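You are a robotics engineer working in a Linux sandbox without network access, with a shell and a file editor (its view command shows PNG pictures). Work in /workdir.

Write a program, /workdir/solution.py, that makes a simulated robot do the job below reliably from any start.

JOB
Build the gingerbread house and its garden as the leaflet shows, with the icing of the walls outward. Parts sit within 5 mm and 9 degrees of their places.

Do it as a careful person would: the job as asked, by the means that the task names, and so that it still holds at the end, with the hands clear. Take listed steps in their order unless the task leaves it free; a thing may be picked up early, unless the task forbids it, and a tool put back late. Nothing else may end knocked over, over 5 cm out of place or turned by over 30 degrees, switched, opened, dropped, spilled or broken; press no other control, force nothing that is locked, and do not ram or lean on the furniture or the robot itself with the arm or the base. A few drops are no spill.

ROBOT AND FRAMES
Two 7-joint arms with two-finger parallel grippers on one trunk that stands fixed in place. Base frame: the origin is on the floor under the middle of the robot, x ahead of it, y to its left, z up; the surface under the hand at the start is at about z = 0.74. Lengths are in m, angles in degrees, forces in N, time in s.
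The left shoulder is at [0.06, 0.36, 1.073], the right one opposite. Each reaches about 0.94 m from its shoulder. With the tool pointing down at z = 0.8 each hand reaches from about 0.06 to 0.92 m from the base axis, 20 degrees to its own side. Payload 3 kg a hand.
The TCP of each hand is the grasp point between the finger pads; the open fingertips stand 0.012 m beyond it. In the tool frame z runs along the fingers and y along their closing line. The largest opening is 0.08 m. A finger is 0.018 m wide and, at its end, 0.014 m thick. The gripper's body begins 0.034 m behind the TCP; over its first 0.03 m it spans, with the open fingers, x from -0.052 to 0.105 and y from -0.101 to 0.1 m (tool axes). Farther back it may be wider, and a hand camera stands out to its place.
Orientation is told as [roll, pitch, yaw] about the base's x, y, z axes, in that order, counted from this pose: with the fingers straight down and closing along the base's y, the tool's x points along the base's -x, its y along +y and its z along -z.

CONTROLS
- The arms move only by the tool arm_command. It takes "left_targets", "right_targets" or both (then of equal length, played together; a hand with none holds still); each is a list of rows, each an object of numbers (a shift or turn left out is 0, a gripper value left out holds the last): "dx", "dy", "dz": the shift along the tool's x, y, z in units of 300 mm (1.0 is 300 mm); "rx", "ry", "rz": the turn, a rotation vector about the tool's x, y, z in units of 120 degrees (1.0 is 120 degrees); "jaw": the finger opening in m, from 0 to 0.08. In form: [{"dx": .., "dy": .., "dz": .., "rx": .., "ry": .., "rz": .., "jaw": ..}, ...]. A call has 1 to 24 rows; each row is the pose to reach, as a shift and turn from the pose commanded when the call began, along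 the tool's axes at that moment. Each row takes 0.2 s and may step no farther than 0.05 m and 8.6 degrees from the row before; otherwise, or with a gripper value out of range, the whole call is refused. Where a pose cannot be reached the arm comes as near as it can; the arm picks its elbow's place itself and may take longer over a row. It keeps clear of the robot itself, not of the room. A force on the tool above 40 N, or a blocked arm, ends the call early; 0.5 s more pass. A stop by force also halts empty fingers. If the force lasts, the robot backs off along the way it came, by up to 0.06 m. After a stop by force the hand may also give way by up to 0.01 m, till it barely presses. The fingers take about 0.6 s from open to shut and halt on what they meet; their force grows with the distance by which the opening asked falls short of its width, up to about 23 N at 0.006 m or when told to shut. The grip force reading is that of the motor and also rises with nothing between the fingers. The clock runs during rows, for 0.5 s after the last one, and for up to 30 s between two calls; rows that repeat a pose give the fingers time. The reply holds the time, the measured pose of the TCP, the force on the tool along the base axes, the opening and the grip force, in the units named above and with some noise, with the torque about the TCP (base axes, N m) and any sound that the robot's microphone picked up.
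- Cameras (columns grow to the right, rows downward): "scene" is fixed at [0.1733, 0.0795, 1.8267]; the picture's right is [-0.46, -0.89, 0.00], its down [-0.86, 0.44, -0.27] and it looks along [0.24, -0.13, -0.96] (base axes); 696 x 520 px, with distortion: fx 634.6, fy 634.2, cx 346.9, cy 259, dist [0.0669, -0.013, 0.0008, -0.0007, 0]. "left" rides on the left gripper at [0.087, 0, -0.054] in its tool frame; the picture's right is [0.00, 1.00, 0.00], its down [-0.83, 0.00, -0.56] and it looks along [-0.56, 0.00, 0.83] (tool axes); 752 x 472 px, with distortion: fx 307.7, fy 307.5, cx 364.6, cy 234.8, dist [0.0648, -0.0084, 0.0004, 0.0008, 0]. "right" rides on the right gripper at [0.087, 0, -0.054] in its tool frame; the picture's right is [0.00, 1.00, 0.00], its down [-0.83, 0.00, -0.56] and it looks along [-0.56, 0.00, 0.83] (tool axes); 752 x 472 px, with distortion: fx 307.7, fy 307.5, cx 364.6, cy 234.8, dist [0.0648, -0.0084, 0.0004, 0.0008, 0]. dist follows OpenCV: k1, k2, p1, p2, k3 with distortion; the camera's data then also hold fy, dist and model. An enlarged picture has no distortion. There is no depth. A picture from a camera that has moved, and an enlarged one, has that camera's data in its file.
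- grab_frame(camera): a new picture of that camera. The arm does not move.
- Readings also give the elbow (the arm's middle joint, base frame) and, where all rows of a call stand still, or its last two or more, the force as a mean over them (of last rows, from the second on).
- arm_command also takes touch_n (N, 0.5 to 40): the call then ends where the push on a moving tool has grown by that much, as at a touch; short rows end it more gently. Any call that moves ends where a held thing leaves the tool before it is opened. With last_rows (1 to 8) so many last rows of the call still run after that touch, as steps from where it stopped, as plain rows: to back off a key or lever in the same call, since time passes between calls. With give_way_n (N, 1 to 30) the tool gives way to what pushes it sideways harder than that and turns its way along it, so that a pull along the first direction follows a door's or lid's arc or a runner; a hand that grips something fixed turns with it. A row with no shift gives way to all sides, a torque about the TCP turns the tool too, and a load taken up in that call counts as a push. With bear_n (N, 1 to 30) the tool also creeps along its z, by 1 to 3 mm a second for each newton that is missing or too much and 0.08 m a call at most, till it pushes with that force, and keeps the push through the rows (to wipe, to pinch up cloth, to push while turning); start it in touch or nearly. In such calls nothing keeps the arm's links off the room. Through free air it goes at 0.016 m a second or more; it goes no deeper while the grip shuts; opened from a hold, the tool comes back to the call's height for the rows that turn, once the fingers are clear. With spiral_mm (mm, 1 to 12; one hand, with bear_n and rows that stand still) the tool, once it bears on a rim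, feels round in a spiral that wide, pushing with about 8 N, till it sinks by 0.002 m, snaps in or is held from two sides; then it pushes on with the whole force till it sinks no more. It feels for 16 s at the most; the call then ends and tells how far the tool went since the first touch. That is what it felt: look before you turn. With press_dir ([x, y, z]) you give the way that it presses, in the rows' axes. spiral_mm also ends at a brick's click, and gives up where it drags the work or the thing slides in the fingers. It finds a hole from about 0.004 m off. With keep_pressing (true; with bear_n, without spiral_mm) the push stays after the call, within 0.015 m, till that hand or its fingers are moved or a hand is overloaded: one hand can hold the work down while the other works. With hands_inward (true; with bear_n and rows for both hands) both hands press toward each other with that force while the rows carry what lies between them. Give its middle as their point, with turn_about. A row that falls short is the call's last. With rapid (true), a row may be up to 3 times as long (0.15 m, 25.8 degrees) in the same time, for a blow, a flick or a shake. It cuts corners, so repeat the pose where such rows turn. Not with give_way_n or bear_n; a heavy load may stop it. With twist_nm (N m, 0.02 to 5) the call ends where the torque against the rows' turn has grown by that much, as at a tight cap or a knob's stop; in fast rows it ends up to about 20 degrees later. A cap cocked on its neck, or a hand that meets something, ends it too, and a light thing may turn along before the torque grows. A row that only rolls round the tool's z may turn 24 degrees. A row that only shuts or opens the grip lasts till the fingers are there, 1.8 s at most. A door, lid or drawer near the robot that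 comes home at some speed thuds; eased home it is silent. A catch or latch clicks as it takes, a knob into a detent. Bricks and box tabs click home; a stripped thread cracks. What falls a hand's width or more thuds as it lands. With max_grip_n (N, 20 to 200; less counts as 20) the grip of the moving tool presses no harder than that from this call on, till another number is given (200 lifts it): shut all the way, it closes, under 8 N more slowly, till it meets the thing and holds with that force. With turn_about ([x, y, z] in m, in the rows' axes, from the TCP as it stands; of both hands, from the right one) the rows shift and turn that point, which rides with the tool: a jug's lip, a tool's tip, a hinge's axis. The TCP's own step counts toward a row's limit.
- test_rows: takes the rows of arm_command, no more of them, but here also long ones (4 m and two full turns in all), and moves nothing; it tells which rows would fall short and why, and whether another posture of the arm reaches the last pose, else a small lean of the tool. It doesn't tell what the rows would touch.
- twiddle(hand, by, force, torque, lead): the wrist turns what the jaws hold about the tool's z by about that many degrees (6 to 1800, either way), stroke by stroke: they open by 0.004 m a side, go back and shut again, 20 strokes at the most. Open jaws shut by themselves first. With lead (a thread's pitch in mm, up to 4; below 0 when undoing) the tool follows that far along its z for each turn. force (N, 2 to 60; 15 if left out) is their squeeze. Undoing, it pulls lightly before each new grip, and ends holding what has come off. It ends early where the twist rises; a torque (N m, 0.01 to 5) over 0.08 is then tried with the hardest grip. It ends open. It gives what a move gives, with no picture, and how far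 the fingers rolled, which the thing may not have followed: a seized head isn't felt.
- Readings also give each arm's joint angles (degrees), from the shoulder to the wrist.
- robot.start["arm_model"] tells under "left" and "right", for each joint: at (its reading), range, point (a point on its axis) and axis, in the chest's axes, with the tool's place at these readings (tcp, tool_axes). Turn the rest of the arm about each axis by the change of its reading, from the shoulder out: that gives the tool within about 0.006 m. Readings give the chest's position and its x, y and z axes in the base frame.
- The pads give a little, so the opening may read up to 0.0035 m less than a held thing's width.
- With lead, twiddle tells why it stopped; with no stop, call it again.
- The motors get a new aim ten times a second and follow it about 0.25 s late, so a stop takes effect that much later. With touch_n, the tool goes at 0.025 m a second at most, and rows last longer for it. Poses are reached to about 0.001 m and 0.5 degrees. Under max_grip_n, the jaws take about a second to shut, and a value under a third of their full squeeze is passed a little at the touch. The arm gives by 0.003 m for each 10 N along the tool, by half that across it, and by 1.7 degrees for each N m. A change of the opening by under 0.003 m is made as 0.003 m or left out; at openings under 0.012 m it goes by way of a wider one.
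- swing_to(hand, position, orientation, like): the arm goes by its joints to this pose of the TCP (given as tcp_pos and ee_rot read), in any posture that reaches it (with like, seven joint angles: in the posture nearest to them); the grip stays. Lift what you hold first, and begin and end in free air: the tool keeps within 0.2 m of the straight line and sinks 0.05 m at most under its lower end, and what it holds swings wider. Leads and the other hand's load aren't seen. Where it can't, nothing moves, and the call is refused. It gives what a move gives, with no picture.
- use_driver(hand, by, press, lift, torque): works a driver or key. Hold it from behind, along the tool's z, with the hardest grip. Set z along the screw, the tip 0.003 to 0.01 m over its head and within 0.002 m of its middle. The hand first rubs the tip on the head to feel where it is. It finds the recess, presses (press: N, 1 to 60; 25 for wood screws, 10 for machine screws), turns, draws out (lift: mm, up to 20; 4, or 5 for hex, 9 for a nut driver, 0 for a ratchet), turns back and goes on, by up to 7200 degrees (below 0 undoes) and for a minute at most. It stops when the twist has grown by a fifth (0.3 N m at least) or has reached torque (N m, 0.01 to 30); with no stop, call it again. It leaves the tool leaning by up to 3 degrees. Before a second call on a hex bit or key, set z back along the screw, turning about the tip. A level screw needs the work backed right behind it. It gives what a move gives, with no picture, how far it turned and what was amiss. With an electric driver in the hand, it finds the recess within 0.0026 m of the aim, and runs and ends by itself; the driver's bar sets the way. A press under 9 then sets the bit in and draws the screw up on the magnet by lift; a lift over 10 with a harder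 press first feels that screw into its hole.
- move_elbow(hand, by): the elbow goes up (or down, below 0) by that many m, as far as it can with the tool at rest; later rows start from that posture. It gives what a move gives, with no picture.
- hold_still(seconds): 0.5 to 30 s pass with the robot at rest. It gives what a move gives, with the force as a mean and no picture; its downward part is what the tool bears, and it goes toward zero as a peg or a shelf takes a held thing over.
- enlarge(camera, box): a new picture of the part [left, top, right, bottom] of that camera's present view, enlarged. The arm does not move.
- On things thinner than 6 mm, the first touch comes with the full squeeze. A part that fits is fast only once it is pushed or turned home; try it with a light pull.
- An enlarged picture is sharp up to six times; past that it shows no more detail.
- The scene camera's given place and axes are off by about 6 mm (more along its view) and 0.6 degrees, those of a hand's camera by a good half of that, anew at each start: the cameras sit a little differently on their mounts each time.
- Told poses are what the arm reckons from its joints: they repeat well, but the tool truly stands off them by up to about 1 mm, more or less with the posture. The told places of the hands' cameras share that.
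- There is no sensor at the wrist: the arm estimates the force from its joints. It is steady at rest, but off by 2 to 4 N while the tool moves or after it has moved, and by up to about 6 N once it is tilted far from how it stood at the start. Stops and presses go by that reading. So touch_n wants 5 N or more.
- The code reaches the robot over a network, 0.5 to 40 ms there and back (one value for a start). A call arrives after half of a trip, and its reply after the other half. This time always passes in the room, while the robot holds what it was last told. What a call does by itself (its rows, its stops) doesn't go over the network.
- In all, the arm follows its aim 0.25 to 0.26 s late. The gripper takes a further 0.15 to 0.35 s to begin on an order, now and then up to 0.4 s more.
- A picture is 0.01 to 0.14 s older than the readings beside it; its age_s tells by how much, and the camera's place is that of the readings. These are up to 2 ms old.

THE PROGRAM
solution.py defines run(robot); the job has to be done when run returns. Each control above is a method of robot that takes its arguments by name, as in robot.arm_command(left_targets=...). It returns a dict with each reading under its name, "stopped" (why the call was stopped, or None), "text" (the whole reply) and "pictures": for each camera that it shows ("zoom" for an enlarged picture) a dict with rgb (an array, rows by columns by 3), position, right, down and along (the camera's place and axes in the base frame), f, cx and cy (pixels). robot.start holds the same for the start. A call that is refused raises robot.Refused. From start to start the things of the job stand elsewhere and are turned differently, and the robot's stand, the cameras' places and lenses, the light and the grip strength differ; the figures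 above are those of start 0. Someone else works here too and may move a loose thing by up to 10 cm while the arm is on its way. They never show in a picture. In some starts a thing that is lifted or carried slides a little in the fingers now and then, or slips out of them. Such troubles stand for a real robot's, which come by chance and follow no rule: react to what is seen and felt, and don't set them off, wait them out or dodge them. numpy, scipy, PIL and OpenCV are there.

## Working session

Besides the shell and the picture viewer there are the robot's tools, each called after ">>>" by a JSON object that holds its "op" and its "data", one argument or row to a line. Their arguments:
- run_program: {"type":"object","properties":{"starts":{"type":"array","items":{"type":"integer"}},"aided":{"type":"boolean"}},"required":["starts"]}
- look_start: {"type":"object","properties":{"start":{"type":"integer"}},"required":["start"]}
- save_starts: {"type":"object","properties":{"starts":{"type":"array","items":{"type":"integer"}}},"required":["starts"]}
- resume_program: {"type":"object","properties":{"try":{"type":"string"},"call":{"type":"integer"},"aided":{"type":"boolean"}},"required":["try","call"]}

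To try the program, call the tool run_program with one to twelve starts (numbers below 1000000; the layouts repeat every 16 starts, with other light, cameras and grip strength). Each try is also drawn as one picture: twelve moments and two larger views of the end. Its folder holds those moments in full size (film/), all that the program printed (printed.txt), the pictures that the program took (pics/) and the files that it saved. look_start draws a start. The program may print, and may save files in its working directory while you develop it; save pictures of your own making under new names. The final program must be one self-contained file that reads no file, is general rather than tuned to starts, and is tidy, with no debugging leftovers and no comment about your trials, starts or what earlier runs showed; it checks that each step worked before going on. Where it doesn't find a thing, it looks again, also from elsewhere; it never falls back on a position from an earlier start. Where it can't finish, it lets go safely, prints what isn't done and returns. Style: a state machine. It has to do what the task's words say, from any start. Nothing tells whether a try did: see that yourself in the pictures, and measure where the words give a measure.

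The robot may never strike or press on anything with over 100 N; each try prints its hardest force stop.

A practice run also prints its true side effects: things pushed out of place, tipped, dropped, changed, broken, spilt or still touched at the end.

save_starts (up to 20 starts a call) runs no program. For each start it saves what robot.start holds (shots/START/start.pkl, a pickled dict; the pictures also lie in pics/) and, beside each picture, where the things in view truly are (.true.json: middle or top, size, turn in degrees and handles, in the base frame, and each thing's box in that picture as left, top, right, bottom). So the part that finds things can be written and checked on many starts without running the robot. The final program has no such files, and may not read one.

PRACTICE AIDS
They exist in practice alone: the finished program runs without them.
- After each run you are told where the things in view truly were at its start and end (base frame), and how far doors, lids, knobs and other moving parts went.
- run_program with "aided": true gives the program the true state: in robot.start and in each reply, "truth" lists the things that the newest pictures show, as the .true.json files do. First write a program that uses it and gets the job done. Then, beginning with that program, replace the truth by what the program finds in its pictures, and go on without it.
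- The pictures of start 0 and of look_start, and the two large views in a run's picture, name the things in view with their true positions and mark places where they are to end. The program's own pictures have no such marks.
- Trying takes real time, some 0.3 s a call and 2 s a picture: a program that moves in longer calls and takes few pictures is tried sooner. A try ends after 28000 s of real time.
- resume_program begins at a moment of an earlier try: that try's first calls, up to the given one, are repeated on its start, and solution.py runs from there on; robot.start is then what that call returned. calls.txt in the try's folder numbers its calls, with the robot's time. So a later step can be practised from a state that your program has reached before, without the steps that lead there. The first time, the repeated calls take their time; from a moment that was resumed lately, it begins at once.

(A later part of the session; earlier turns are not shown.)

```bash
cd /workdir; cat dev/src/35_search.py dev/src/40_parts.py dev/src/50_arm.py
```

```text
def ground(points, slabs, table):
    """The height of the table, or of the slab on it, under each point."""
    height = np.full(points.shape[:-1], table)
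    for body in slabs:
        local = moved(inverse(body.pose), points)
        height[(np.abs(local[..., :2]) < body.shape.pieces[0][:, :2].max(0)).all(-1)] = body.pose[2, 3]
    return height


class Search:
    """Looks for a loose thing in views of a scene, by where its colours agree in all of the views."""

    TURNS = twist(np.c_[np.zeros((2500, 3)), Rotation.random(2500, 0).as_rotvec(degrees=True)])

    def __init__(self, shape, views, scene, floor):
        self.shape, self.views, self.scene, self.floor = shape, views, scene, floor
        self.random = np.random.default_rng(0)
        self.mark = shape.colours[0]
        self.marked = shape.core[shape.core_colour == self.mark]
        self.maps = {colour: [self.unexplained(view, colour) for view in views] for colour in set(shape.colours)}

    def unexplained(self, view, colour):
        """The view's map of a colour with stripes and icing closed, and with 0 where known things may have that colour."""
        colour = RED if colour == STRIPED else colour
        image = view.map(colour)
        if self.mark == STRIPED or colour == GINGER:
            width = int(view.focus[0] / (45 if colour == GINGER else 30)) | 1
            image = cv2.morphologyEx(image, cv2.MORPH_CLOSE, cv2.getStructuringElement(cv2.MORPH_ELLIPSE, (width, width)))
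        return image * ~view.cover(self.scene, colour | GINGER * (colour in (RED, GREEN)))

    def seeds(self, area, count):
        """Points in the area, a pair of corners, where something of the thing's colour seems to be."""
        step, size = 4.0, norm(self.marked - self.marked.mean(0)).max()
        xs, ys, zs = (np.arange(low, high, step) for low, high in zip(*area))
        points = np.stack(np.meshgrid(zs, ys, xs, indexing="ij")[::-1], -1)
        votes = sum(np.maximum(view.sample(image, points.reshape(-1, len(xs), 3))[0], -0.5)
                    for view, image in zip(self.views, self.maps[self.mark])).reshape(points.shape[:3])
        votes = ndimage.gaussian_filter(np.maximum(votes - 0.8, 0) * (points[..., 2] > self.floor(points[0])),
                                        min(size / 3, 9) / step)
        seeds = []
        while len(seeds) < count and votes.max() > 0.03:
            seeds.append(points.reshape(-1, 3)[np.argmax(votes)])
            votes[norm(points - seeds[-1]) < min(1.3 * size, 30)] = 0
        return seeds

    def agreement(self, poses, weights):
        """For each pose: how well the thing would lie within its colours in the views, and above the ground."""
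        total = 0.0
        for colour, images in self.maps.items():
            points = moved(poses, self.shape.core[self.shape.core_colour == colour])
            values = sum(weight * view.sample(image, points)[0]
                         for view, image, weight in zip(self.views, images, weights) if weight) / weights.sum()
            total += (values - 2 * ramp(self.floor(points) - points[..., 2], 0, 8)).mean(1) / len(self.maps)
        return total

    def guesses(self, seed):
        """Some different poses near the seed that agree well with the views, each after its score."""
        weights = np.array([view.sees(seed + box((-5, 5), (-5, 5), (3,)), self.scene, 8).mean() for view in self.views])
        if np.count_nonzero(weights) < 2:
            return []
        anchor = frame(-self.marked.mean(0))
        poses, starts, guesses = frame(seed) @ self.TURNS, [], []
        for pose in poses[np.argsort(-self.agreement(poses @ anchor, weights))[:200]]:
            if len(starts) < 4 and all(difference(self.shape, pose, other)[1] > 35 for other in starts):
                starts.append(pose)
        for pose in starts:
            spread = np.r_[np.ptp(self.marked, axis=0) / 7 + 1.5, 10, 10, 10]
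            for _ in range(8):
                steps = self.random.normal(size=(120, 6)) * spread
                scores = self.agreement(pose @ twist(steps) @ anchor, weights)
                best = np.argsort(-scores)[:15]
                pose, spread = pose @ twist(steps[best].mean(0)), 0.4 * spread + 0.6 * steps[best].std(0)
            guesses.append((scores[best].mean(), pose @ anchor))
        return guesses

    def fits(self, area, count=6):
        """The fits of the shape in the area, the best first."""
        guesses = sorted((guess for seed in self.seeds(area, count) for guess in self.guesses(seed)), key=lambda g: -g[0])
        fits = [(score, fit(Body(self.shape, pose), self.views, self.scene, reaches=(6, 4, 2.5, 1.5)))
                for score, pose in guesses[:2 * count] if score > max(0.1, guesses[0][0] - 0.45)]
        return [found for _, found in sorted(fits, key=lambda pair: -pair[1].quality - 0.5 * pair[0])]


# ---------------------------------------------------------------------------------------- parts

Hold = namedtuple("Hold", "tool width cost")
Kind = namedtuple("Kind", "name shape holds spins depth drops rests slants", defaults=((),))
Step = namedtuple("Step", "kind goal entry_turn aside", defaults=(0, 0))


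def distance_to(bodies, points):
    """How far the points stay from the bodies, at the least; below zero where they reach into them."""
    return min((moved(inverse(body.pose), points) @ planes[:, :3].T + planes[:, 3]).max(1).min()
               for body in bodies for planes in body.shape.planes)


def hand_bodies(tool, opening):
    return [Body(PALM, tool)] + [Body(FINGER, tool @ side @ frame((0, opening / 2, 0))) for side in (np.eye(4), HALF_TURN)]


def holds(shape, width, places, tilts=(0,), plane=np.eye(4), contact=None):
    """Poses of the tool in the part's frame, closing along the y of the plane.

    Places are (x, z, cost) in that plane.  With a line of contact, a hold costs more the less of it the pads cover.
    """
    found = []
    for (x, z, cost), tilt, side in itertools.product(places, tilts, (np.eye(4), HALF_TURN)):
        tool = plane @ frame((x, 0, z), ry=tilt) @ DOWN @ side
        covered = 12.0
        if contact is not None:
            line = moved(inverse(tool) @ plane, np.linspace(*contact, 21))
            covered = ((np.abs(line[:, 0]) < 8.5) & (np.abs(line[:, 2] - 2.5) < 9)).mean() * norm(line[0] - line[-1])
        palm, *fingers = hand_bodies(tool, width + 5)
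        if covered > 3.5 and distance_to([palm], shape.skin) > 5 and distance_to(fingers, shape.skin) > 1:
            found.append(Hold(tool, width, cost + 2.5 * ramp(covered, 10, 3)))
    return found


def both_ways(shape, width, places, tilts, plane, contact=None):
    """Like holds, and the same mirrored in x."""
    return [hold for sign in (1, -1) for hold in holds(
        shape, width, [(sign * x, z, cost) for x, z, cost in places], [sign * tilt for tilt in tilts], plane, contact)]


def resting(shape, tilt):
    """The pose in which the shape, tilted about its y, touches the ground."""
    return frame((0, 0, -moved(frame(ry=tilt), shape.corners)[:, 2].min()), ry=tilt)


def gumdrop_kind(name, shape):
    """A gumdrop that is let go at one of its slants falls on its foot, or else on its side."""
    axis = ((0, 0, 1), (0, 0, 16))
    grips = (holds(shape, 17.5, [(x, z, x / 8) for x in (0, 4) for z in (15, 18, 21)], (0,), contact=axis)
             + holds(shape, 17.5, [(x, z, x / 20) for x in (0, 4, 7) for z in (15, 18, 21)], (20, 30, 36, 42, 48), contact=axis)
             + holds(shape, 17.5, [(7.5, z, 0.3) for z in (9, 12, 15)], (42, 48, 55, 62, 70, 90, 135), contact=axis)
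             + holds(shape, 17.5, [(9.5, 14, 0.8)], (55, 62, 70), contact=axis)
             + holds(shape, 17.5, [(0, 2, 0.5), (4, 2, 1)], (135, 155, 180), contact=axis)
             + holds(shape, 20, [(x, 6, 1) for x in (0, 4)], plane=frame((0, 0, 10), rx=90)))
    return Kind(name, shape, grips, shape.spins, 6, ((0.8, 0), (2, 0.3), (3.5, 1.5)),
                [resting(shape, tilt) for tilt in (0, 91.8, 180)], [resting(shape, tilt) for tilt in (24, 91.8, 130)])


ONE_WAY = np.eye(4)[None]
ACROSS = frame(rz=90)
SLOT_DROPS = ((1.5, 0), (5, 0.3), (8, 0.8))
RETURN_DROPS = ((0.8, 0), (4, 1), (8, 2))
LYING_PLATE = (frame((0, 0, 4), rx=90), frame((0, 0, 4), rx=-90))


def plate_kind(name, shape, heights, foot, tilts=(0,), spins=ONE_WAY, depth=14, drops=SLOT_DROPS):
    """A plate is held by its faces at one of the heights; if it has fallen over, by its foot's width and height."""
    grips = holds(shape, 8, [(0, z, 0.4 * rank) for rank, z in enumerate(heights)], tilts)
    grips += both_ways(shape, foot[0], [(9.5, foot[1], 0), (11, foot[1], 1.5)], (90,), ACROSS)
    return Kind(name, shape, grips, spins, depth, drops, LYING_PLATE)


FRONT_GABLE = plate_kind("front gable", GABLE, (70, 76), (60, -11.5), (0, 15, -15))
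BACK_GABLE = FRONT_GABLE._replace(name="back gable")
SIDE_WALL = plate_kind("side wall", WALL, (44, 48, 52), (48, -11.5))
TREE_FOOT = plate_kind("lower tree half", LOWER_TREE, (38, 42, 48), (28, -11.5), (0, 15, -15), LOWER_TREE.spins)
TREE_TOP = plate_kind("upper tree half", UPPER_TREE, (62, 65, 68, 71, 74), (62, 1), (0, 15, -15), UPPER_TREE.spins, 33,
                      ((5, 0), (9, 0.2), (13, 0.4), (17, 0.8), (21, 1.5)))
FENCE_PANEL = plate_kind("fence", FENCE, (18, 22, 26, 29, 32), (44, -11.5), (0, 15, -15, 30, -30, 45, -45))
ROOF_PANEL = Kind("roof panel", ROOF,
                  holds(ROOF, 20, [(0, 22, 0)]) + holds(ROOF, 20, [(0, 22, 1)], plane=ACROSS)
                  + holds(ROOF, 20, [(0, 24, 1.2)], (18, -18, 35, -35)),
                  ROOF.spins, 0, ((2.0, 0),), (frame(),))
SUGAR_STICK = Kind("sugar stick", STICK,
                   holds(STICK, 14, [(x, z, cost + abs(z) / 25) for x, cost in ((6, 0), (7.5, 0.6), (9, 2))
                                     for z in (0, -20, 20, -40, 40)], (90,))
                   + holds(STICK, 14, [(9.5, z, 1.5 + abs(z) / 25) for z in (0, -20, 20, -40, 40)], (62, 118)),
                   STICK.spins, 0, ((2.5, 0), (4.5, 0.4), (6.5, 1.5)), (frame((0, 0, 7), ry=90),))
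CANDY_CANE = Kind("candy cane", CANE,
                  holds(CANE, 9.8, [(4, 48, 0), (8, 54, 0.1), (12, 55, 0.3), (17, 54, 0.5), (12, 60, 0.9)], (0, 15, -15, 30, -30))
                  + both_ways(CANE, 33.8, [(0, 47, 0.5)], (10, 20, 30), frame((12, 0, 0), rz=90))
                  + both_ways(CANE, 33.8, [(8.5, 44, 2), (11.5, 45, 3)], (45, 90), frame((12, 0, 0), rz=90)),
                  ONE_WAY, 14, SLOT_DROPS, (frame((0, 0, 4.9), rx=90), frame((0, 0, 4.9), rx=-90)))
LOLLY = Kind("lollipop", LOLLIPOP,
             holds(LOLLIPOP, 10, [(0, 3, 0), (4, 4, 0.3), (-4, 4, 0.3)], (0, 20, -20, 35, -35, 50, -50, 65, -65, 80, -80))
             + both_ways(LOLLIPOP, 29.3, [(0, 0, 0), (9, 0, 0), (11.7, 1, 0), (11.7, 2.5, 0)], (40, 50, 60, 90), ACROSS,
                         ((-5, 0, 0), (5, 0, 0)))
             + [hold for turn, aside in ((25, 0), (45, 1), (60, 5)) for sign in (1, -1)
                for hold in both_ways(LOLLIPOP, 29.3, [(9, aside, 0.5 + aside / 4)], (90,), frame(ry=sign * turn) @ ACROSS)]
             + [hold for roll in (79, 90, 101)
                for hold in both_ways(LOLLIPOP, 4.4, [(9.5, z, 1.5) for z in (-27, -38, -48)], (90,), frame(rz=roll))],
             LOLLIPOP.spins, 14, ((0, 0), (4, 1), (8, 2)), (frame((0, 0, 5), rx=90), frame((0, 0, 15), ry=77.2)))
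RED_DROP = gumdrop_kind("red gumdrop", RED_GUMDROP)
GREEN_DROP = gumdrop_kind("green gumdrop", GREEN_GUMDROP)

# The steps of the leaflet, in the base's frame: x to the right as seen from the garden, y to the back.
# The icing of a plate is on its -y face.  A side wall comes down askew, since it only just fits between the gables.
# A roof panel is let go a little nearer to the ridge, from where it slides against the lips of the gables.
STEPS = [Step(FRONT_GABLE, frame((0, -16, 0))), Step(BACK_GABLE, frame((0, 76, 0), rz=180)),
         Step(SIDE_WALL, frame((42, 30, 0), rz=90), 28), Step(SIDE_WALL, frame((-42, 30, 0), rz=-90), 28),
         Step(ROOF_PANEL, frame((-30.7, 30, 75.1), ry=-35), aside=2.2),
         Step(ROOF_PANEL, frame((30.7, 30, 75.1), ry=35), aside=-2.2),
         Step(SUGAR_STICK, frame((0, 30, 102), rx=90)),
         Step(TREE_FOOT, frame((108, 44, 0))), Step(TREE_FOOT, frame((-108, 44, 0))),
         Step(TREE_TOP, frame((108, 44, 0), rz=90)), Step(TREE_TOP, frame((-108, 44, 0), rz=90)),
         Step(LOLLY, frame((-116, -38, 44.3))),
         Step(CANDY_CANE, frame((-62, -52, 0), rz=180)), Step(CANDY_CANE, frame((62, -52, 0))),
         Step(RED_DROP, frame((-21, -52, -6))), Step(GREEN_DROP, frame((21, -52, -6))),
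         Step(GREEN_DROP, frame((-21, -90, -6))), Step(RED_DROP, frame((21, -90, -6))),
         Step(FENCE_PANEL, frame((98, -90, 0))), Step(FENCE_PANEL, frame((-98, -90, 0)))]
PEGGED = (CANDY_CANE, LOLLY)

# Where the kit keeps its parts, in the frames of the rack and of the board.  Parts with no place lie loose.
RACK_PARTS = [(FRONT_GABLE, frame((42, 55, 0))), (BACK_GABLE, frame((-42, 110, 0))),
              (TREE_TOP, frame((70, 110, -14))), (TREE_TOP, frame((-70, 55, -14)))]
RACK_PARTS += [(kind, frame((x, y, 0))) for kind, y in ((SIDE_WALL, 0), (TREE_FOOT, -55), (FENCE_PANEL, -110))
               for x in (53, -53)]
BOARD_PARTS = [(CANDY_CANE, frame((-80, -65.5, 0), ry=3)), (CANDY_CANE, frame((56, -65.5, 0), ry=3)),
               (ROOF_PANEL, None), (ROOF_PANEL, None), (SUGAR_STICK, None), (LOLLY, frame((0, -65.5, 44.8))),
               (RED_DROP, None), (RED_DROP, None), (GREEN_DROP, None), (GREEN_DROP, None)]


class Part(Body):
    """A part of the kit: where it is believed to be, the slab that it stands in and the step that it has done."""

    def __init__(self, kind, slab, pose):
        super().__init__(kind.shape, pose)
        self.kind, self.slab, self.step, self.detours = kind, slab, None, 0

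    @property
    def marks(self):
        return moved(self.pose, self.shape.core)

    @property
    def foot(self):
        """The end of the part that goes into a hole; else its middle."""
        return moved(self.pose, (0, 0, self.shape.corners[:, 2].min())) if self.kind.depth else self.centre

    @property
    def mouth(self):
        """The part's axes, at the height of the top of the slab that it stands in."""
        return shifted(self.pose, self.pose[:3, 2] * (self.slab.pose[2, 3] - self.pose[2, 3]))

    @property
    def pegged(self):
        return any(self.kind is kind for kind in PEGGED)


def refine(kind, pose, views, scene, floor):
    """The best fit of a loose part near a pose; where the part could rest flat on the ground, that is preferred."""
    shape, free = kind.shape, fit(Body(kind.shape, pose), views, scene)
    turn, sink, doubt = (181, 15, 0.2) if shape.radius < 20 else (25, 7, 0.05)
    centre, rests, scores = moved(free.pose, shape.centre), [], [(free.quality - doubt, free)]
    options = [frame(rz=yaw) @ rest for rest in kind.rests for yaw in range(0, 360, 5)]
    for rest in sorted(options, key=lambda option: difference(shape, option, free.pose)[1]):
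        if difference(shape, rest, free.pose)[1] < turn and all(difference(shape, rest, old)[1] > 40 for old in rests):
            rests.append(rest)
    for rest, level in itertools.product(rests, np.unique(floor(centre + box((-4, 4), (-4, 4), (0,))))):
        middle = moved(rest, shape.centre)
        if abs(level + middle[2] - centre[2]) < sink:
            rest = shifted(rest, np.r_[centre[:2] - middle[:2], level])
            found = fit(Body(shape, rest), views, scene, (5, 5, 0.6, 0.3, 0.3, 25), (5, 3.5, 2, 1.5),
                        frame(moved(rest, shape.centre)))
            scores.append((found.quality - 0.1 * (rest[2, 2] < -0.9), found))
    return max(scores, key=lambda pair: pair[0])[1]


# ----------------------------------------------------------------------------------------- arms

class Setback(Exception):
    """A step did not go as planned."""


class Chain:
    """The joints of an arm: where they put the tool, and which of their angles put it at a pose."""

    EASE = np.array([0, 10, 0, 110, 0, 65, -45.0])
    GIVE = np.array([100, 80, 80, 80, 110, 90, 170.0])
    SEEDS = np.array([(q3 / -2, 15, q3, 110, q5, 65, q7) for q3, q5 in ((0, 0), (50, -70), (-50, 70), (30, 70), (-30, -70))
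                      for q7 in (-160, -45, 70)])

    def __init__(self, model, chest):
        self.zero = np.array(model["at"])
        self.low, self.high = np.array(model["range"]).T
        self.axes = unit(np.array(model["axis"])) @ chest[:3, :3].T
        self.points = moved(chest, 1000 * np.array(model["point"]))
        self.tool = chest @ told_pose(model["tcp"], model["tool_axes"])
        self.crosses = np.cross(np.eye(3), self.axes[:, None])

    def forward(self, joints):
        """The tool's poses, and the points and axes of the joints, for rows of joint angles."""
        turns = np.radians(joints - self.zero)[..., None, None]
        turns = np.eye(3) + np.sin(turns) * self.crosses + (1 - np.cos(turns)) * (self.crosses @ self.crosses)
        pose, points, axes = np.tile(np.eye(4), (len(joints), 1, 1)), [], []
        for k in range(7):
            points.append(pose[:, :3, :3] @ self.points[k] + pose[:, :3, 3])
            axes.append(pose[:, :3, :3] @ self.axes[k])
            pose[:, :3, :3] = pose[:, :3, :3] @ turns[:, k]
            pose[:, :3, 3] = points[k] - pose[:, :3, :3] @ self.points[k]
        return pose @ self.tool, np.stack(points, 1), np.stack(axes, 1)

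    def strain(self, joints):
        """How awkward each posture is."""
        room = np.minimum(joints - self.low, self.high - joints)
        return (((joints - self.EASE) / self.GIVE) ** 2 + 3 * ramp(room, 28, 0) ** 2).sum(-1)

    def solve(self, goal, joints, relax):
        """Steers rows of joint angles to the pose, easing their strain if told to; also tells which got there."""
        for left in range(30 if relax else 10, -1, -1):
            pose, points, axes = self.forward(joints)
            slopes = np.concatenate([np.cross(axes, pose[:, None, :3, 3] - points) / 300, axes], 2)
            miss = np.c_[(goal[:3, 3] - pose[:, :3, 3]) / 300,
                         Rotation.from_matrix(goal[:3, :3] @ pose[:, :3, :3].transpose(0, 2, 1)).as_rotvec()]
            square = slopes.transpose(0, 2, 1) @ slopes
            drift = np.zeros_like(joints)
            if relax and left > 4:
                nudge = np.eye(7) * 0.5
                drift = np.clip(6 * (self.strain(joints[:, None] - nudge) - self.strain(joints[:, None] + nudge)), -0.2, 0.2)
            step = np.linalg.solve(square + 0.002 * np.eye(6), miss[..., None] - slopes.transpose(0, 2, 1) @ drift[..., None])
            step = np.degrees((slopes @ step)[..., 0] + drift)
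            joints = np.clip(joints + step / np.maximum(np.abs(step).max(1, keepdims=True) / 25, 1), self.low + 3, self.high - 3)
        return joints, (norm(miss) < 0.004) & (np.linalg.eigvalsh(square)[:, 0] > 0.07 ** 2)

    def follow(self, joints, goal):
        """The posture that an arm would come to on a straight way to the goal, or None."""
        joints, reached = self.solve(goal, joints[None], False)
        return joints[0] if reached[0] else None

    def spheres(self, joints):
        """Balls that hold the arm from the elbow to the flange, as centres for each posture, and radii."""
        pose, points, _ = self.forward(joints)
        elbow, wrist = points[:, 3], points[:, 4]
        centres = [elbow + share * (wrist - elbow) for share in (0, 0.25, 0.5, 0.75, 1)]
        centres = np.concatenate([np.stack(centres, 1), moved(pose, [(0, 0, -215), (0, 0, -150)])], 1)
        return centres, np.array([95, 95, 80, 75, 72, 62, 60.0])


def told_pose(position, axes):
    pose = frame(1000 * np.array(position))
    pose[:3, :3] = Rotation.from_matrix(np.array(axes).T).as_matrix()
    return pose


class Rig:
    """The robot, its latest readings and its two arms."""

    def __init__(self, robot):
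        self.robot, self.readings = robot, robot.start
        self.arms = [Arm(self, "left"), Arm(self, "right")]

    def call(self, control, **arguments):
        try:
            reply = getattr(self.robot, control)(**arguments)
        except self.robot.Refused as refusal:
            raise Setback(f"{control} was refused: {refusal}") from refusal
        if "left_tcp_pos" in reply:
            self.readings = reply
        return reply


class Arm:
    """One arm with its gripper and its camera.

    Its load is the part that it holds, at the pose held in the tool's frame.  Its mishaps are the poses
    of the tool at which something has gone wrong in the present step.
    """

    def __init__(self, rig, name):
        self.rig, self.name, self.side = rig, name, 1 if name == "left" else -1
        start = rig.readings
        self.chain = Chain(start["arm_model"][name], told_pose(start["chest position"], start["chest axes"]))
        self.picture = start["pictures"][name]
        self.shift, self.gain = np.zeros(3), np.ones(3)
        self.load, self.held, self.pinched, self.mishaps = None, None, 0.0, []
        self.mount = inverse(self.tool) @ told_pose(self.picture["position"],
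                                                    [self.picture[axis] for axis in ("right", "down", "along")])

    def reading(self, name):
        return np.array(self.rig.readings[f"{self.name}_{name}"], float)

    @property
    def tool(self):
        return frame(1000 * self.reading("tcp_pos") + self.shift, *self.reading("ee_rot")) @ DOWN

    @property
    def joints(self):
        return self.reading("joint angles")

    @property
    def opening(self):
        return 1000 * float(self.reading("grip_width"))

    @property
    def squeeze(self):
        return float(self.reading("gripper_force"))

    @property
    def other(self):
        return self.rig.arms[self.side > 0]

    def command(self, rows, **options):
        return self.rig.call("arm_command", **{f"{self.name}_targets": rows}, **options)["stopped"]

    def grip(self, opening):
        """Sets the opening.  The force limit is lifted near the shut end, where it would make the jaws hunt."""
        self.command([{"jaw": float(np.clip(opening, 0, 80)) / 1000}] * 3, max_grip_n=20 if opening > 10 else 200)

    def pinch(self, width):
        """Closes on a thing of this width just firmly enough to carry it, since the parts are soft or brittle."""
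        self.grip(width - (3.7 if width > 12 else 2.45))
        if self.squeeze < (6.5 if 12 > width and self.opening > width - 0.8 else 3.5):
            self.grip(width - 6.7)
        self.pinched = self.opening

    def gripping(self):
        """Whether something is still between the fingers.  A grip that has gone slack is tightened first."""
        if self.squeeze < 2.5 and self.opening > self.pinched - 2.5:
            self.grip(self.opening - 5)
        return self.squeeze > 1.5 and self.opening > self.pinched - 2.5

    def stands_at(self, goal):
        miss = offset(self.tool, goal)
        return norm(miss[:3]) < 5 and norm(miss[3:]) < 3

    def rows(self, goal, pace, lead=None):
        """The rows of a straight move to the goal; with a lead, the first row goes to that pose."""
        first, last = np.zeros(6) if lead is None else offset(self.tool, lead), offset(self.tool, goal)
        count = int(np.ceil(max(norm((last - first)[:3]) / pace, norm((last - first)[3:]) / 6, 1)))
        steps = np.linspace(first, last, count + 1)[lead is None:] / (300, 300, 300, 120, 120, 120)
        return [dict(zip(("dx", "dy", "dz", "rx", "ry", "rz"), step.tolist())) for step in steps]

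    def glide(self, goal, pace=20.0, touch=None, lead=None):
        """Moves straight to the goal, by pace in each row.  Returns whether nothing stopped it."""
        for _ in range(8):
            rows = self.rows(goal, pace, lead)
            if self.command(rows[:24], **({"touch_n": touch} if touch else {})):
                return False
            if len(rows) <= 24:
                break
            lead = None
        return True

    def move(self, goal, pace=20.0, touch=None):
        """Like glide, where the way should be free."""
        if not (self.glide(goal, pace, touch) and self.stands_at(goal)):
            raise Setback(f"the {self.name} hand was held up")

    def swing(self, joints):
        """Swings to a posture.  Returns whether the robot knew a way there."""
        goal = self.chain.forward(joints[None])[0][0]
        turn = Rotation.from_matrix((goal @ DOWN)[:3, :3]).as_euler("xyz", degrees=True)
        try:
            reply = self.rig.call("swing_to", hand=self.name, position=((goal[:3, 3] - self.shift) / 1000).tolist(),
                                  orientation=turn.tolist(), like=joints.tolist())
        except Setback:
            return False
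        if reply["stopped"]:
            raise Setback(f"the {self.name} arm was stopped: {reply['stopped']}")
        return True

    def camera(self, tool):
        """The camera as it would stand with the tool at a pose."""
        return Camera(self.picture, tool @ self.mount,
                      hand_bodies(tool, self.opening) + hand_bodies(self.other.tool, self.other.opening))

    def look(self, point=None, radius=None):
        """Takes a picture; with a point, an enlarged one that shows the given radius round it."""
        self.rig.call("hold_still", seconds=0.5)
        camera, picture = self.camera(self.tool), None
        if point is not None:
            half = max(radius * camera.focus[0] / norm(point - camera.origin), camera.size[1] / 8)
            half = half * camera.size / camera.size[1]
            if half[1] < camera.size[1] / 2.6:
                middle = np.clip(camera.project(point)[0], half, camera.size - half)
                window = np.r_[middle - half, middle + half].astype(int).tolist()
                picture = self.rig.call("enlarge", camera=self.name, box=window)["pictures"]["zoom"]
        picture = picture or self.rig.call("grab_frame", camera=self.name)["pictures"][self.name]
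        return View(picture, camera.pose, camera.hands, self.gain)
```

```bash
cd /workdir; cat dev/src/60_plan.py
```

```text
# ------------------------------------------------------------------------------------- planning

class Relief:
    """The height of the scene over each square millimetre.  A hand clear of it is also clear on its way up."""

    CORNER, SIZE = np.array([100, -850]), (1700, 950)
    MARGINS = (0.6, 1, 2, 3, 5, 8, 24)

    def __init__(self, bodies, table):
        height = np.full(self.SIZE, table, np.float32)
        for body in bodies:
            for corners, planes in zip(body.shape.pieces, body.shape.planes):
                corners = moved(body.pose, corners)[:, :2] - self.CORNER
                (x0, y0), (x1, y1) = np.clip([corners.min(0), corners.max(0) + 2], 0, self.SIZE[::-1]).astype(int)
                x, y = np.meshgrid(np.arange(x0, x1) + self.CORNER[0], np.arange(y0, y1) + self.CORNER[1])
                enter, leave = crossing(planes, moved(inverse(body.pose), np.stack([x, y, 0 * x], -1)), body.pose[2, :3])
                height[y0:y1, x0:x1] = np.maximum(height[y0:y1, x0:x1], np.where(enter < leave, leave, 0))
        self.levels, grown = [], 0
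        for margin in self.MARGINS:
            for _ in range(grown, int(margin)):
                grown += 1
                height = cv2.dilate(height, cv2.getStructuringElement(cv2.MORPH_RECT if grown % 2 == 0 else cv2.MORPH_CROSS, (3, 3)))
            self.levels.append(height.ravel())

    def clearance(self, points, most=8):
        """For each set of points, the margin by which it stands clear; below zero where it does not."""
        cells = np.clip(points[..., :2] - self.CORNER + 0.5, 0, np.subtract(self.SIZE[::-1], 1)).astype(int)
        cells = cells[..., 1] * self.SIZE[1] + cells[..., 0]
        return np.max([np.minimum((points[..., 2] - level[cells]).min(-1), margin)
                       for margin, level in zip(self.MARGINS, self.levels) if margin <= most], 0)

    def hand_clearance(self, tools, opening):
        """The same for a hand at each of some poses; its body needs more room than its fingers."""
        fingers = np.vstack([moved(body.pose, FINGER.skin) for body in hand_bodies(np.eye(4), opening)[1:]])
        room = self.clearance(moved(tools, np.vstack([fingers[::6], PALM.corners])), 0.6)
        free = room > 0
        if free.any():
            room[free] = np.minimum(self.clearance(moved(tools[free], fingers)),
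                                    self.clearance(moved(tools[free], PALM.skin)) * 1.25 - 2)
        return room


def tightness(room):
    """The cost of passing things at this distance."""
    return np.where(room >= 0.9, 6 / np.maximum(room, 0.9) - 0.75, np.inf)


def backed_off(tool, distance=18.0):
    """The tool drawn back from a grip, as steeply as the open fingers allow."""
    closing = tool[..., :3, 1]
    return shifted(tool, distance * unit(UP - closing * closing[..., 2:]))


# The room left between the part and each open finger, how far the tool stands off the part's middle, and the cost.
# A loose part in a tight place may be gripped off its middle: the fingers nudge it there.
GAPS = ((7, 0, 0), (4, 0, 0.4), (2.5, 0, 1.2))
NUDGES = ((4, 2.8, 1.8), (4, -2.8, 1.8), (3, 4, 3.5), (3, -4, 3.5))

Stance = namedtuple("Stance", "cost tool gap drop joints")
Plan = namedtuple("Plan", "cost arm hold pick target relay", defaults=(None,))
Shove = namedtuple("Shove", "arm stance shift outcome")
Relay = namedtuple("Relay", "tool joints onward")


class Planner:
    """Chooses postures, grips, ways and viewpoints for an arm among the things of a scene."""

    BALL = unit(np.vstack([turned([(1, 0), (0.8, -0.6), (0.4, -0.9)], 8), -UP]))
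    HAND = np.array([(0, -65, -70), (0, 0, -70), (0, 65, -70), (85, 0, -65), (0, 0, 0), (0, 0, 55.0)])
    LIFTS = (0, 35, 70, 110, 160, 220, 290)
    WAYPOINTS = ((430, 330, 1130, 0), (350, 540, 1120, 20), (480, 150, 1120, -45), (480, 300, 1080, 80), (420, 300, 1100, -100))

    def __init__(self, arm, relief):
        self.arm, self.chain, self.relief, self.known = arm, arm.chain, relief, {}
        self.others = None

    def hand_points(self):
        """Points on the hand and on what it holds, in the tool's frame."""
        load = [Body(self.arm.load.kind.shape, self.arm.held)] if self.arm.load else []
        return np.vstack([moved(body.pose, body.shape.skin[::2]) for body in hand_bodies(np.eye(4), self.arm.opening) + load])

    def outline(self, chain, joints):
        """The balls of an arm and of its hand."""
        centres, radii = chain.spheres(joints)
        return (np.concatenate([centres, moved(chain.forward(joints)[0], self.HAND)], 1),
                np.r_[radii, 55, 55, 55, 35, 55, 55])

    def slack(self, joints, of_other=False):
        """By how much the arm in each posture keeps farther than it must off the scene, the trunk and the other arm."""
        centres, radii = self.outline(self.chain, joints)
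        points = (centres[:, :7, None] + radii[:7, None, None] * self.BALL).reshape(len(joints), -1, 3)
        slacks = [self.relief.clearance(points) - 8, (norm(centres[..., :2]) - radii - 130).min(1),
                  (centres[:, 4:, 0] - radii[4:] - 110).min(1)]
        if of_other:
            other = self.arm.other
            others, sizes = self.outline(other.chain, other.joints[None] if self.others is None else self.others)
            slacks.append((norm(centres[:, None, :, None] - others[:, None]) - radii[:, None] - sizes - 25).min((1, 2, 3)))
        return np.minimum(np.array(slacks).T, 0)

    def posture(self, tool, lift=0.0, of_other=False):
        """The cost and the joint angles of the best posture for the pose from which the tool can also rise, or None."""
        joints, reached = self.chain.solve(tool, np.vstack([self.chain.SEEDS, self.arm.joints]), True)
        joints = joints[reached & ~self.slack(joints, of_other).any(1)]
        costs = self.chain.strain(joints) + norm(joints - self.arm.joints) / 400
        for k in np.argsort(costs)[:4]:
            above = self.chain.follow(joints[k], raised(tool, lift)) if lift else joints[k]
            if above is not None:
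                return costs[k] + max(self.chain.strain(above) - self.chain.strain(joints[k]), 0), joints[k]
        return None

    def stances(self, tools, width, drops, gaps, turn=None):
        """The best way to stand at each of these poses of the tool with the fingers open, the cheapest first."""
        tools = tools[(tools[:, 2, 2] < -0.35) & (np.abs(tools[:, 2, 1]) < 0.62)]
        highest = moved(raised(tools, drops[-1][0]), PALM.skin[::9])
        tools = tools[self.relief.clearance(highest, 0.6) > 0]
        least, best = np.full(len(tools), np.inf), {}
        for (drop, drop_cost), (gap, aside, gap_cost) in itertools.product(drops, gaps):
            index = np.flatnonzero(least > drop_cost + gap_cost)
            if not index.size:
                continue
            poses = tools[index] @ frame((0, aside, 0))
            room = self.relief.hand_clearance(raised(poses, drop), width + 2 * gap)
            askew = (np.abs(poses[:, 2, 1]) > 0.08) & (room > 0)
            if askew.any():
                room[askew] = np.minimum(room[askew], self.relief.hand_clearance(
                    backed_off(raised(poses[askew], drop)), width + 2 * gap))
            if turn is not None:
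                room = np.minimum(room, self.relief.hand_clearance(turn @ poses, width))
            for k, pose, cost in zip(index, poses, tightness(room) + drop_cost + gap_cost):
                if cost < least[k]:
                    least[k] = cost
                    best[k] = Stance(cost + (angle(pose[:3, 2], -UP) / 50) ** 2, pose, gap, drop, None)
        return sorted(best.values(), key=lambda stance: stance.cost)

    def best_stance(self, stances, bound=np.inf):
        """The stance that is cheapest with its posture and the mishaps near it counted, or None."""
        best = None
        for stance in stances:
            if stance.cost >= bound:
                break
            tool = raised(stance.tool, stance.drop)
            key = tuple(np.round(np.r_[tool[:3, :3].ravel() * 12, tool[:3, 3] / 60]))
                self.known[key] = self.posture(tool, 90)
            if self.known[key]:
                mishaps = sum(norm(offset(tool, other) / (30, 30, 30, 25, 25, 25)) < 1 for other in self.arm.mishaps)
                cost = stance.cost + 0.5 * self.known[key][0] + 2.5 * mishaps
                joints = self.chain.follow(self.known[key][1], tool) if cost < bound else None
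                if joints is not None and all(self.chain.follow(joints, raised(tool, lift)) is not None for lift in (50, 90)):
                    bound, best = cost, stance._replace(cost=cost, joints=joints)
        return best

    def pickings(self, part):
        """The holds by which the part can be taken where it is, each with its stances."""
        poses, gaps = levelled(part.kind, part.pose) @ part.kind.spins, GAPS if part.slab else GAPS + NUDGES
        found = [(hold, self.stances(poses @ hold.tool, hold.width, ((0, 0),), gaps)) for hold in part.kind.holds]
        return [(hold, stances) for hold, stances in found if stances]

    def placings(self, kind, grip, width, target):
        """The stances for setting down a part that is held with the tool at grip in its frame."""
        tools = levelled(kind, target.pose) @ kind.spins @ grip
        return self.stances(tools, width, target.drops, GAPS, target.entry if target.turn else None)

    def plan(self, kind, pickings, target, bound=np.inf):
        """The cheapest way to bring a part to the target with one of the holds by which it can be taken, or None."""
        options, best = [], None
        for hold, pick in pickings:
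            if hold.cost + pick[0].cost < bound and (place := self.placings(kind, hold.tool, hold.width, target)):
                options.append((hold.cost + pick[0].cost + place[0].cost, hold, pick, place))
        for least, hold, pick, place in sorted(options, key=lambda option: option[0]):
            if least >= bound:
                break
            pick = self.best_stance(pick, bound - hold.cost - place[0].cost)
            place = pick and self.best_stance(place, bound - hold.cost - pick.cost)
            if place:
                bound = hold.cost + pick.cost + place.cost
                best = Plan(bound, self.arm, hold, pick, target)
        return best

    def way(self, origin, goal):
        """From one posture to another: how far to rise first, and the postures before and after the swing; or None."""
        points = self.hand_points()

        def ends(joints):
            tool = self.chain.forward(joints[None])[0][0]
            for lift in self.LIFTS:
                joints = self.chain.follow(joints, raised(tool, lift)) if lift else joints
                if joints is None:
                    return
                if self.relief.clearance(moved(raised(tool, lift), points), 24) >= 18:
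                    yield lift, joints

        least = np.minimum(1.2 * self.slack(origin[None], True), (0, -20, -20, 0))
        for (rise, start), (_, end) in sorted(itertools.product(ends(origin), ends(goal)), key=lambda p: p[0][0] + p[1][0]):
            path = np.linspace(start, end, 5 + int(np.abs(end - start).max() / 2.5))
            if ((self.relief.clearance(moved(self.chain.forward(path)[0], points), 24) >= 15).all()
                    and (self.slack(path, True) >= least).all()):
                return rise, start, end
        return None

    def routes(self, goal):
        """The chains of ways that lead to a posture: the direct one, and those by way of a high pose."""
        if direct := self.way(self.arm.joints, goal):
            yield [direct]
        for x, y, z, yaw in self.WAYPOINTS:
            if via := self.posture(frame((x, y * self.arm.side, z), rz=yaw * self.arm.side) @ DOWN, of_other=True):
                if (second := self.way(via[1], goal)) and (first := self.way(self.arm.joints, via[1])):
                    yield [first, second]

    def legs(self, start, end):
        """The postures at which to break a swing so that the tool keeps near straight lines."""
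        places = self.chain.forward(np.linspace(start, end, 9))[0][:, :3, 3]
        bow = norm(places - np.linspace(places[0], places[-1], 9)).max()
        if bow < 110 and places[:, 2].min() > places[[0, -1], 2].min() - 25 and np.abs(end - start).max() < 130:
            return [end]
        return self.legs(start, (start + end) / 2) + self.legs((start + end) / 2, end)

    def travel(self, goal, route):
        """Brings the tool to the goal: up, across by swings of the joints, and down.  Returns whether it could."""
        for rise, start, end in route:
            if rise:
                self.arm.move(raised(self.arm.tool, rise))
            if not all(self.arm.swing(posture) for posture in self.legs(start, end)):
                return False
        if norm(offset(self.arm.tool, goal)) <= 6:
            return True
        if not self.arm.glide(goal, 5.0, touch=12):
            raise Setback(f"the {self.arm.name} hand met something on its way")
        return self.arm.stands_at(goal)

    def go(self, tool):
        """Travels to a pose in the best posture for it.  Returns whether there was a way."""
        posture = self.posture(tool, of_other=True)
        return bool(posture) and self.visit([(tool, posture[1])])

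    def visit(self, stops):
        """Travels to the first of some poses with postures to which there is a way.  Returns whether there was one."""
        return any(self.travel(tool, route) for tool, joints in stops[:5] for route in self.routes(joints))

    def aimed(self, point, distance, yaw, slant):
        """The tool's pose at which its camera looks at the point, from a slant off the vertical."""
        tool = frame(ry=angle(self.arm.mount[:3, 2], UP) - slant, rz=yaw) @ DOWN
        camera = tool @ self.arm.mount
        return shifted(tool, point - distance * camera[:3, 2] - camera[:3, 3])

    def viewpoints(self, point, distances, slants, worth, yaws=range(0, 360, 30)):
        """Reachable poses for a look at the point, with their postures, the best first by what each camera is worth."""
        tools = np.array([self.aimed(point, *choice) for choice in itertools.product(distances, yaws, slants)])
        tools = tools[self.relief.clearance(moved(tools, self.hand_points()), 24) >= 20]
        costs = [norm(tool[:3, 3] - point) / 250 - worth(self.arm.camera(tool)) for tool in tools]
        found = []
        for k in np.argsort(costs):
            if len(found) > 2 and costs[k] > found[0][0]:
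                break
            if posture := self.posture(tools[k], of_other=True):
                found = sorted(found + [(costs[k] + 0.25 * posture[0], tools[k], posture[1])], key=lambda entry: entry[0])
        return [entry[1:] for entry in found]


def levelled(kind, pose):
    """The pose; of a round part, the one of its equal poses in which its y axis lies level."""
    if len(kind.spins) <= 2 or abs(pose[2, 2]) > 0.99:
        return pose
    return pose @ frame(rz=heading(pose[2, :2]))


class Target:
    """Where to set a part down: its pose, the slab that takes it, how deep it goes in and how high it may be let go.

    A target with a step is the part's place in the house.
    """

    def __init__(self, pose, slab=None, depth=0, drops=((0.8, 0), (2, 1), (4, 2)), step=None):
        self.slab, self.depth, self.drops, self.step = slab, depth, drops, step
        self.local = inverse(slab.pose) @ pose if slab else pose
        self.turn = step.entry_turn if step else 0

    @property
    def pose(self):
        return self.slab.pose @ self.local if self.slab else self.local

    @property
    def mouth(self):
        """The point over the target at the height of its slab's top."""
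        return np.r_[self.pose[:2, 3], self.slab.pose[2, 3]]

    @property
    def entry(self):
        """The motion that lifts the part from its place to where it is turned straight on its way down."""
        middle = frame(self.pose[:3, 3])
        return raised(middle @ frame(rz=self.turn), self.depth + 12) @ inverse(middle)
```

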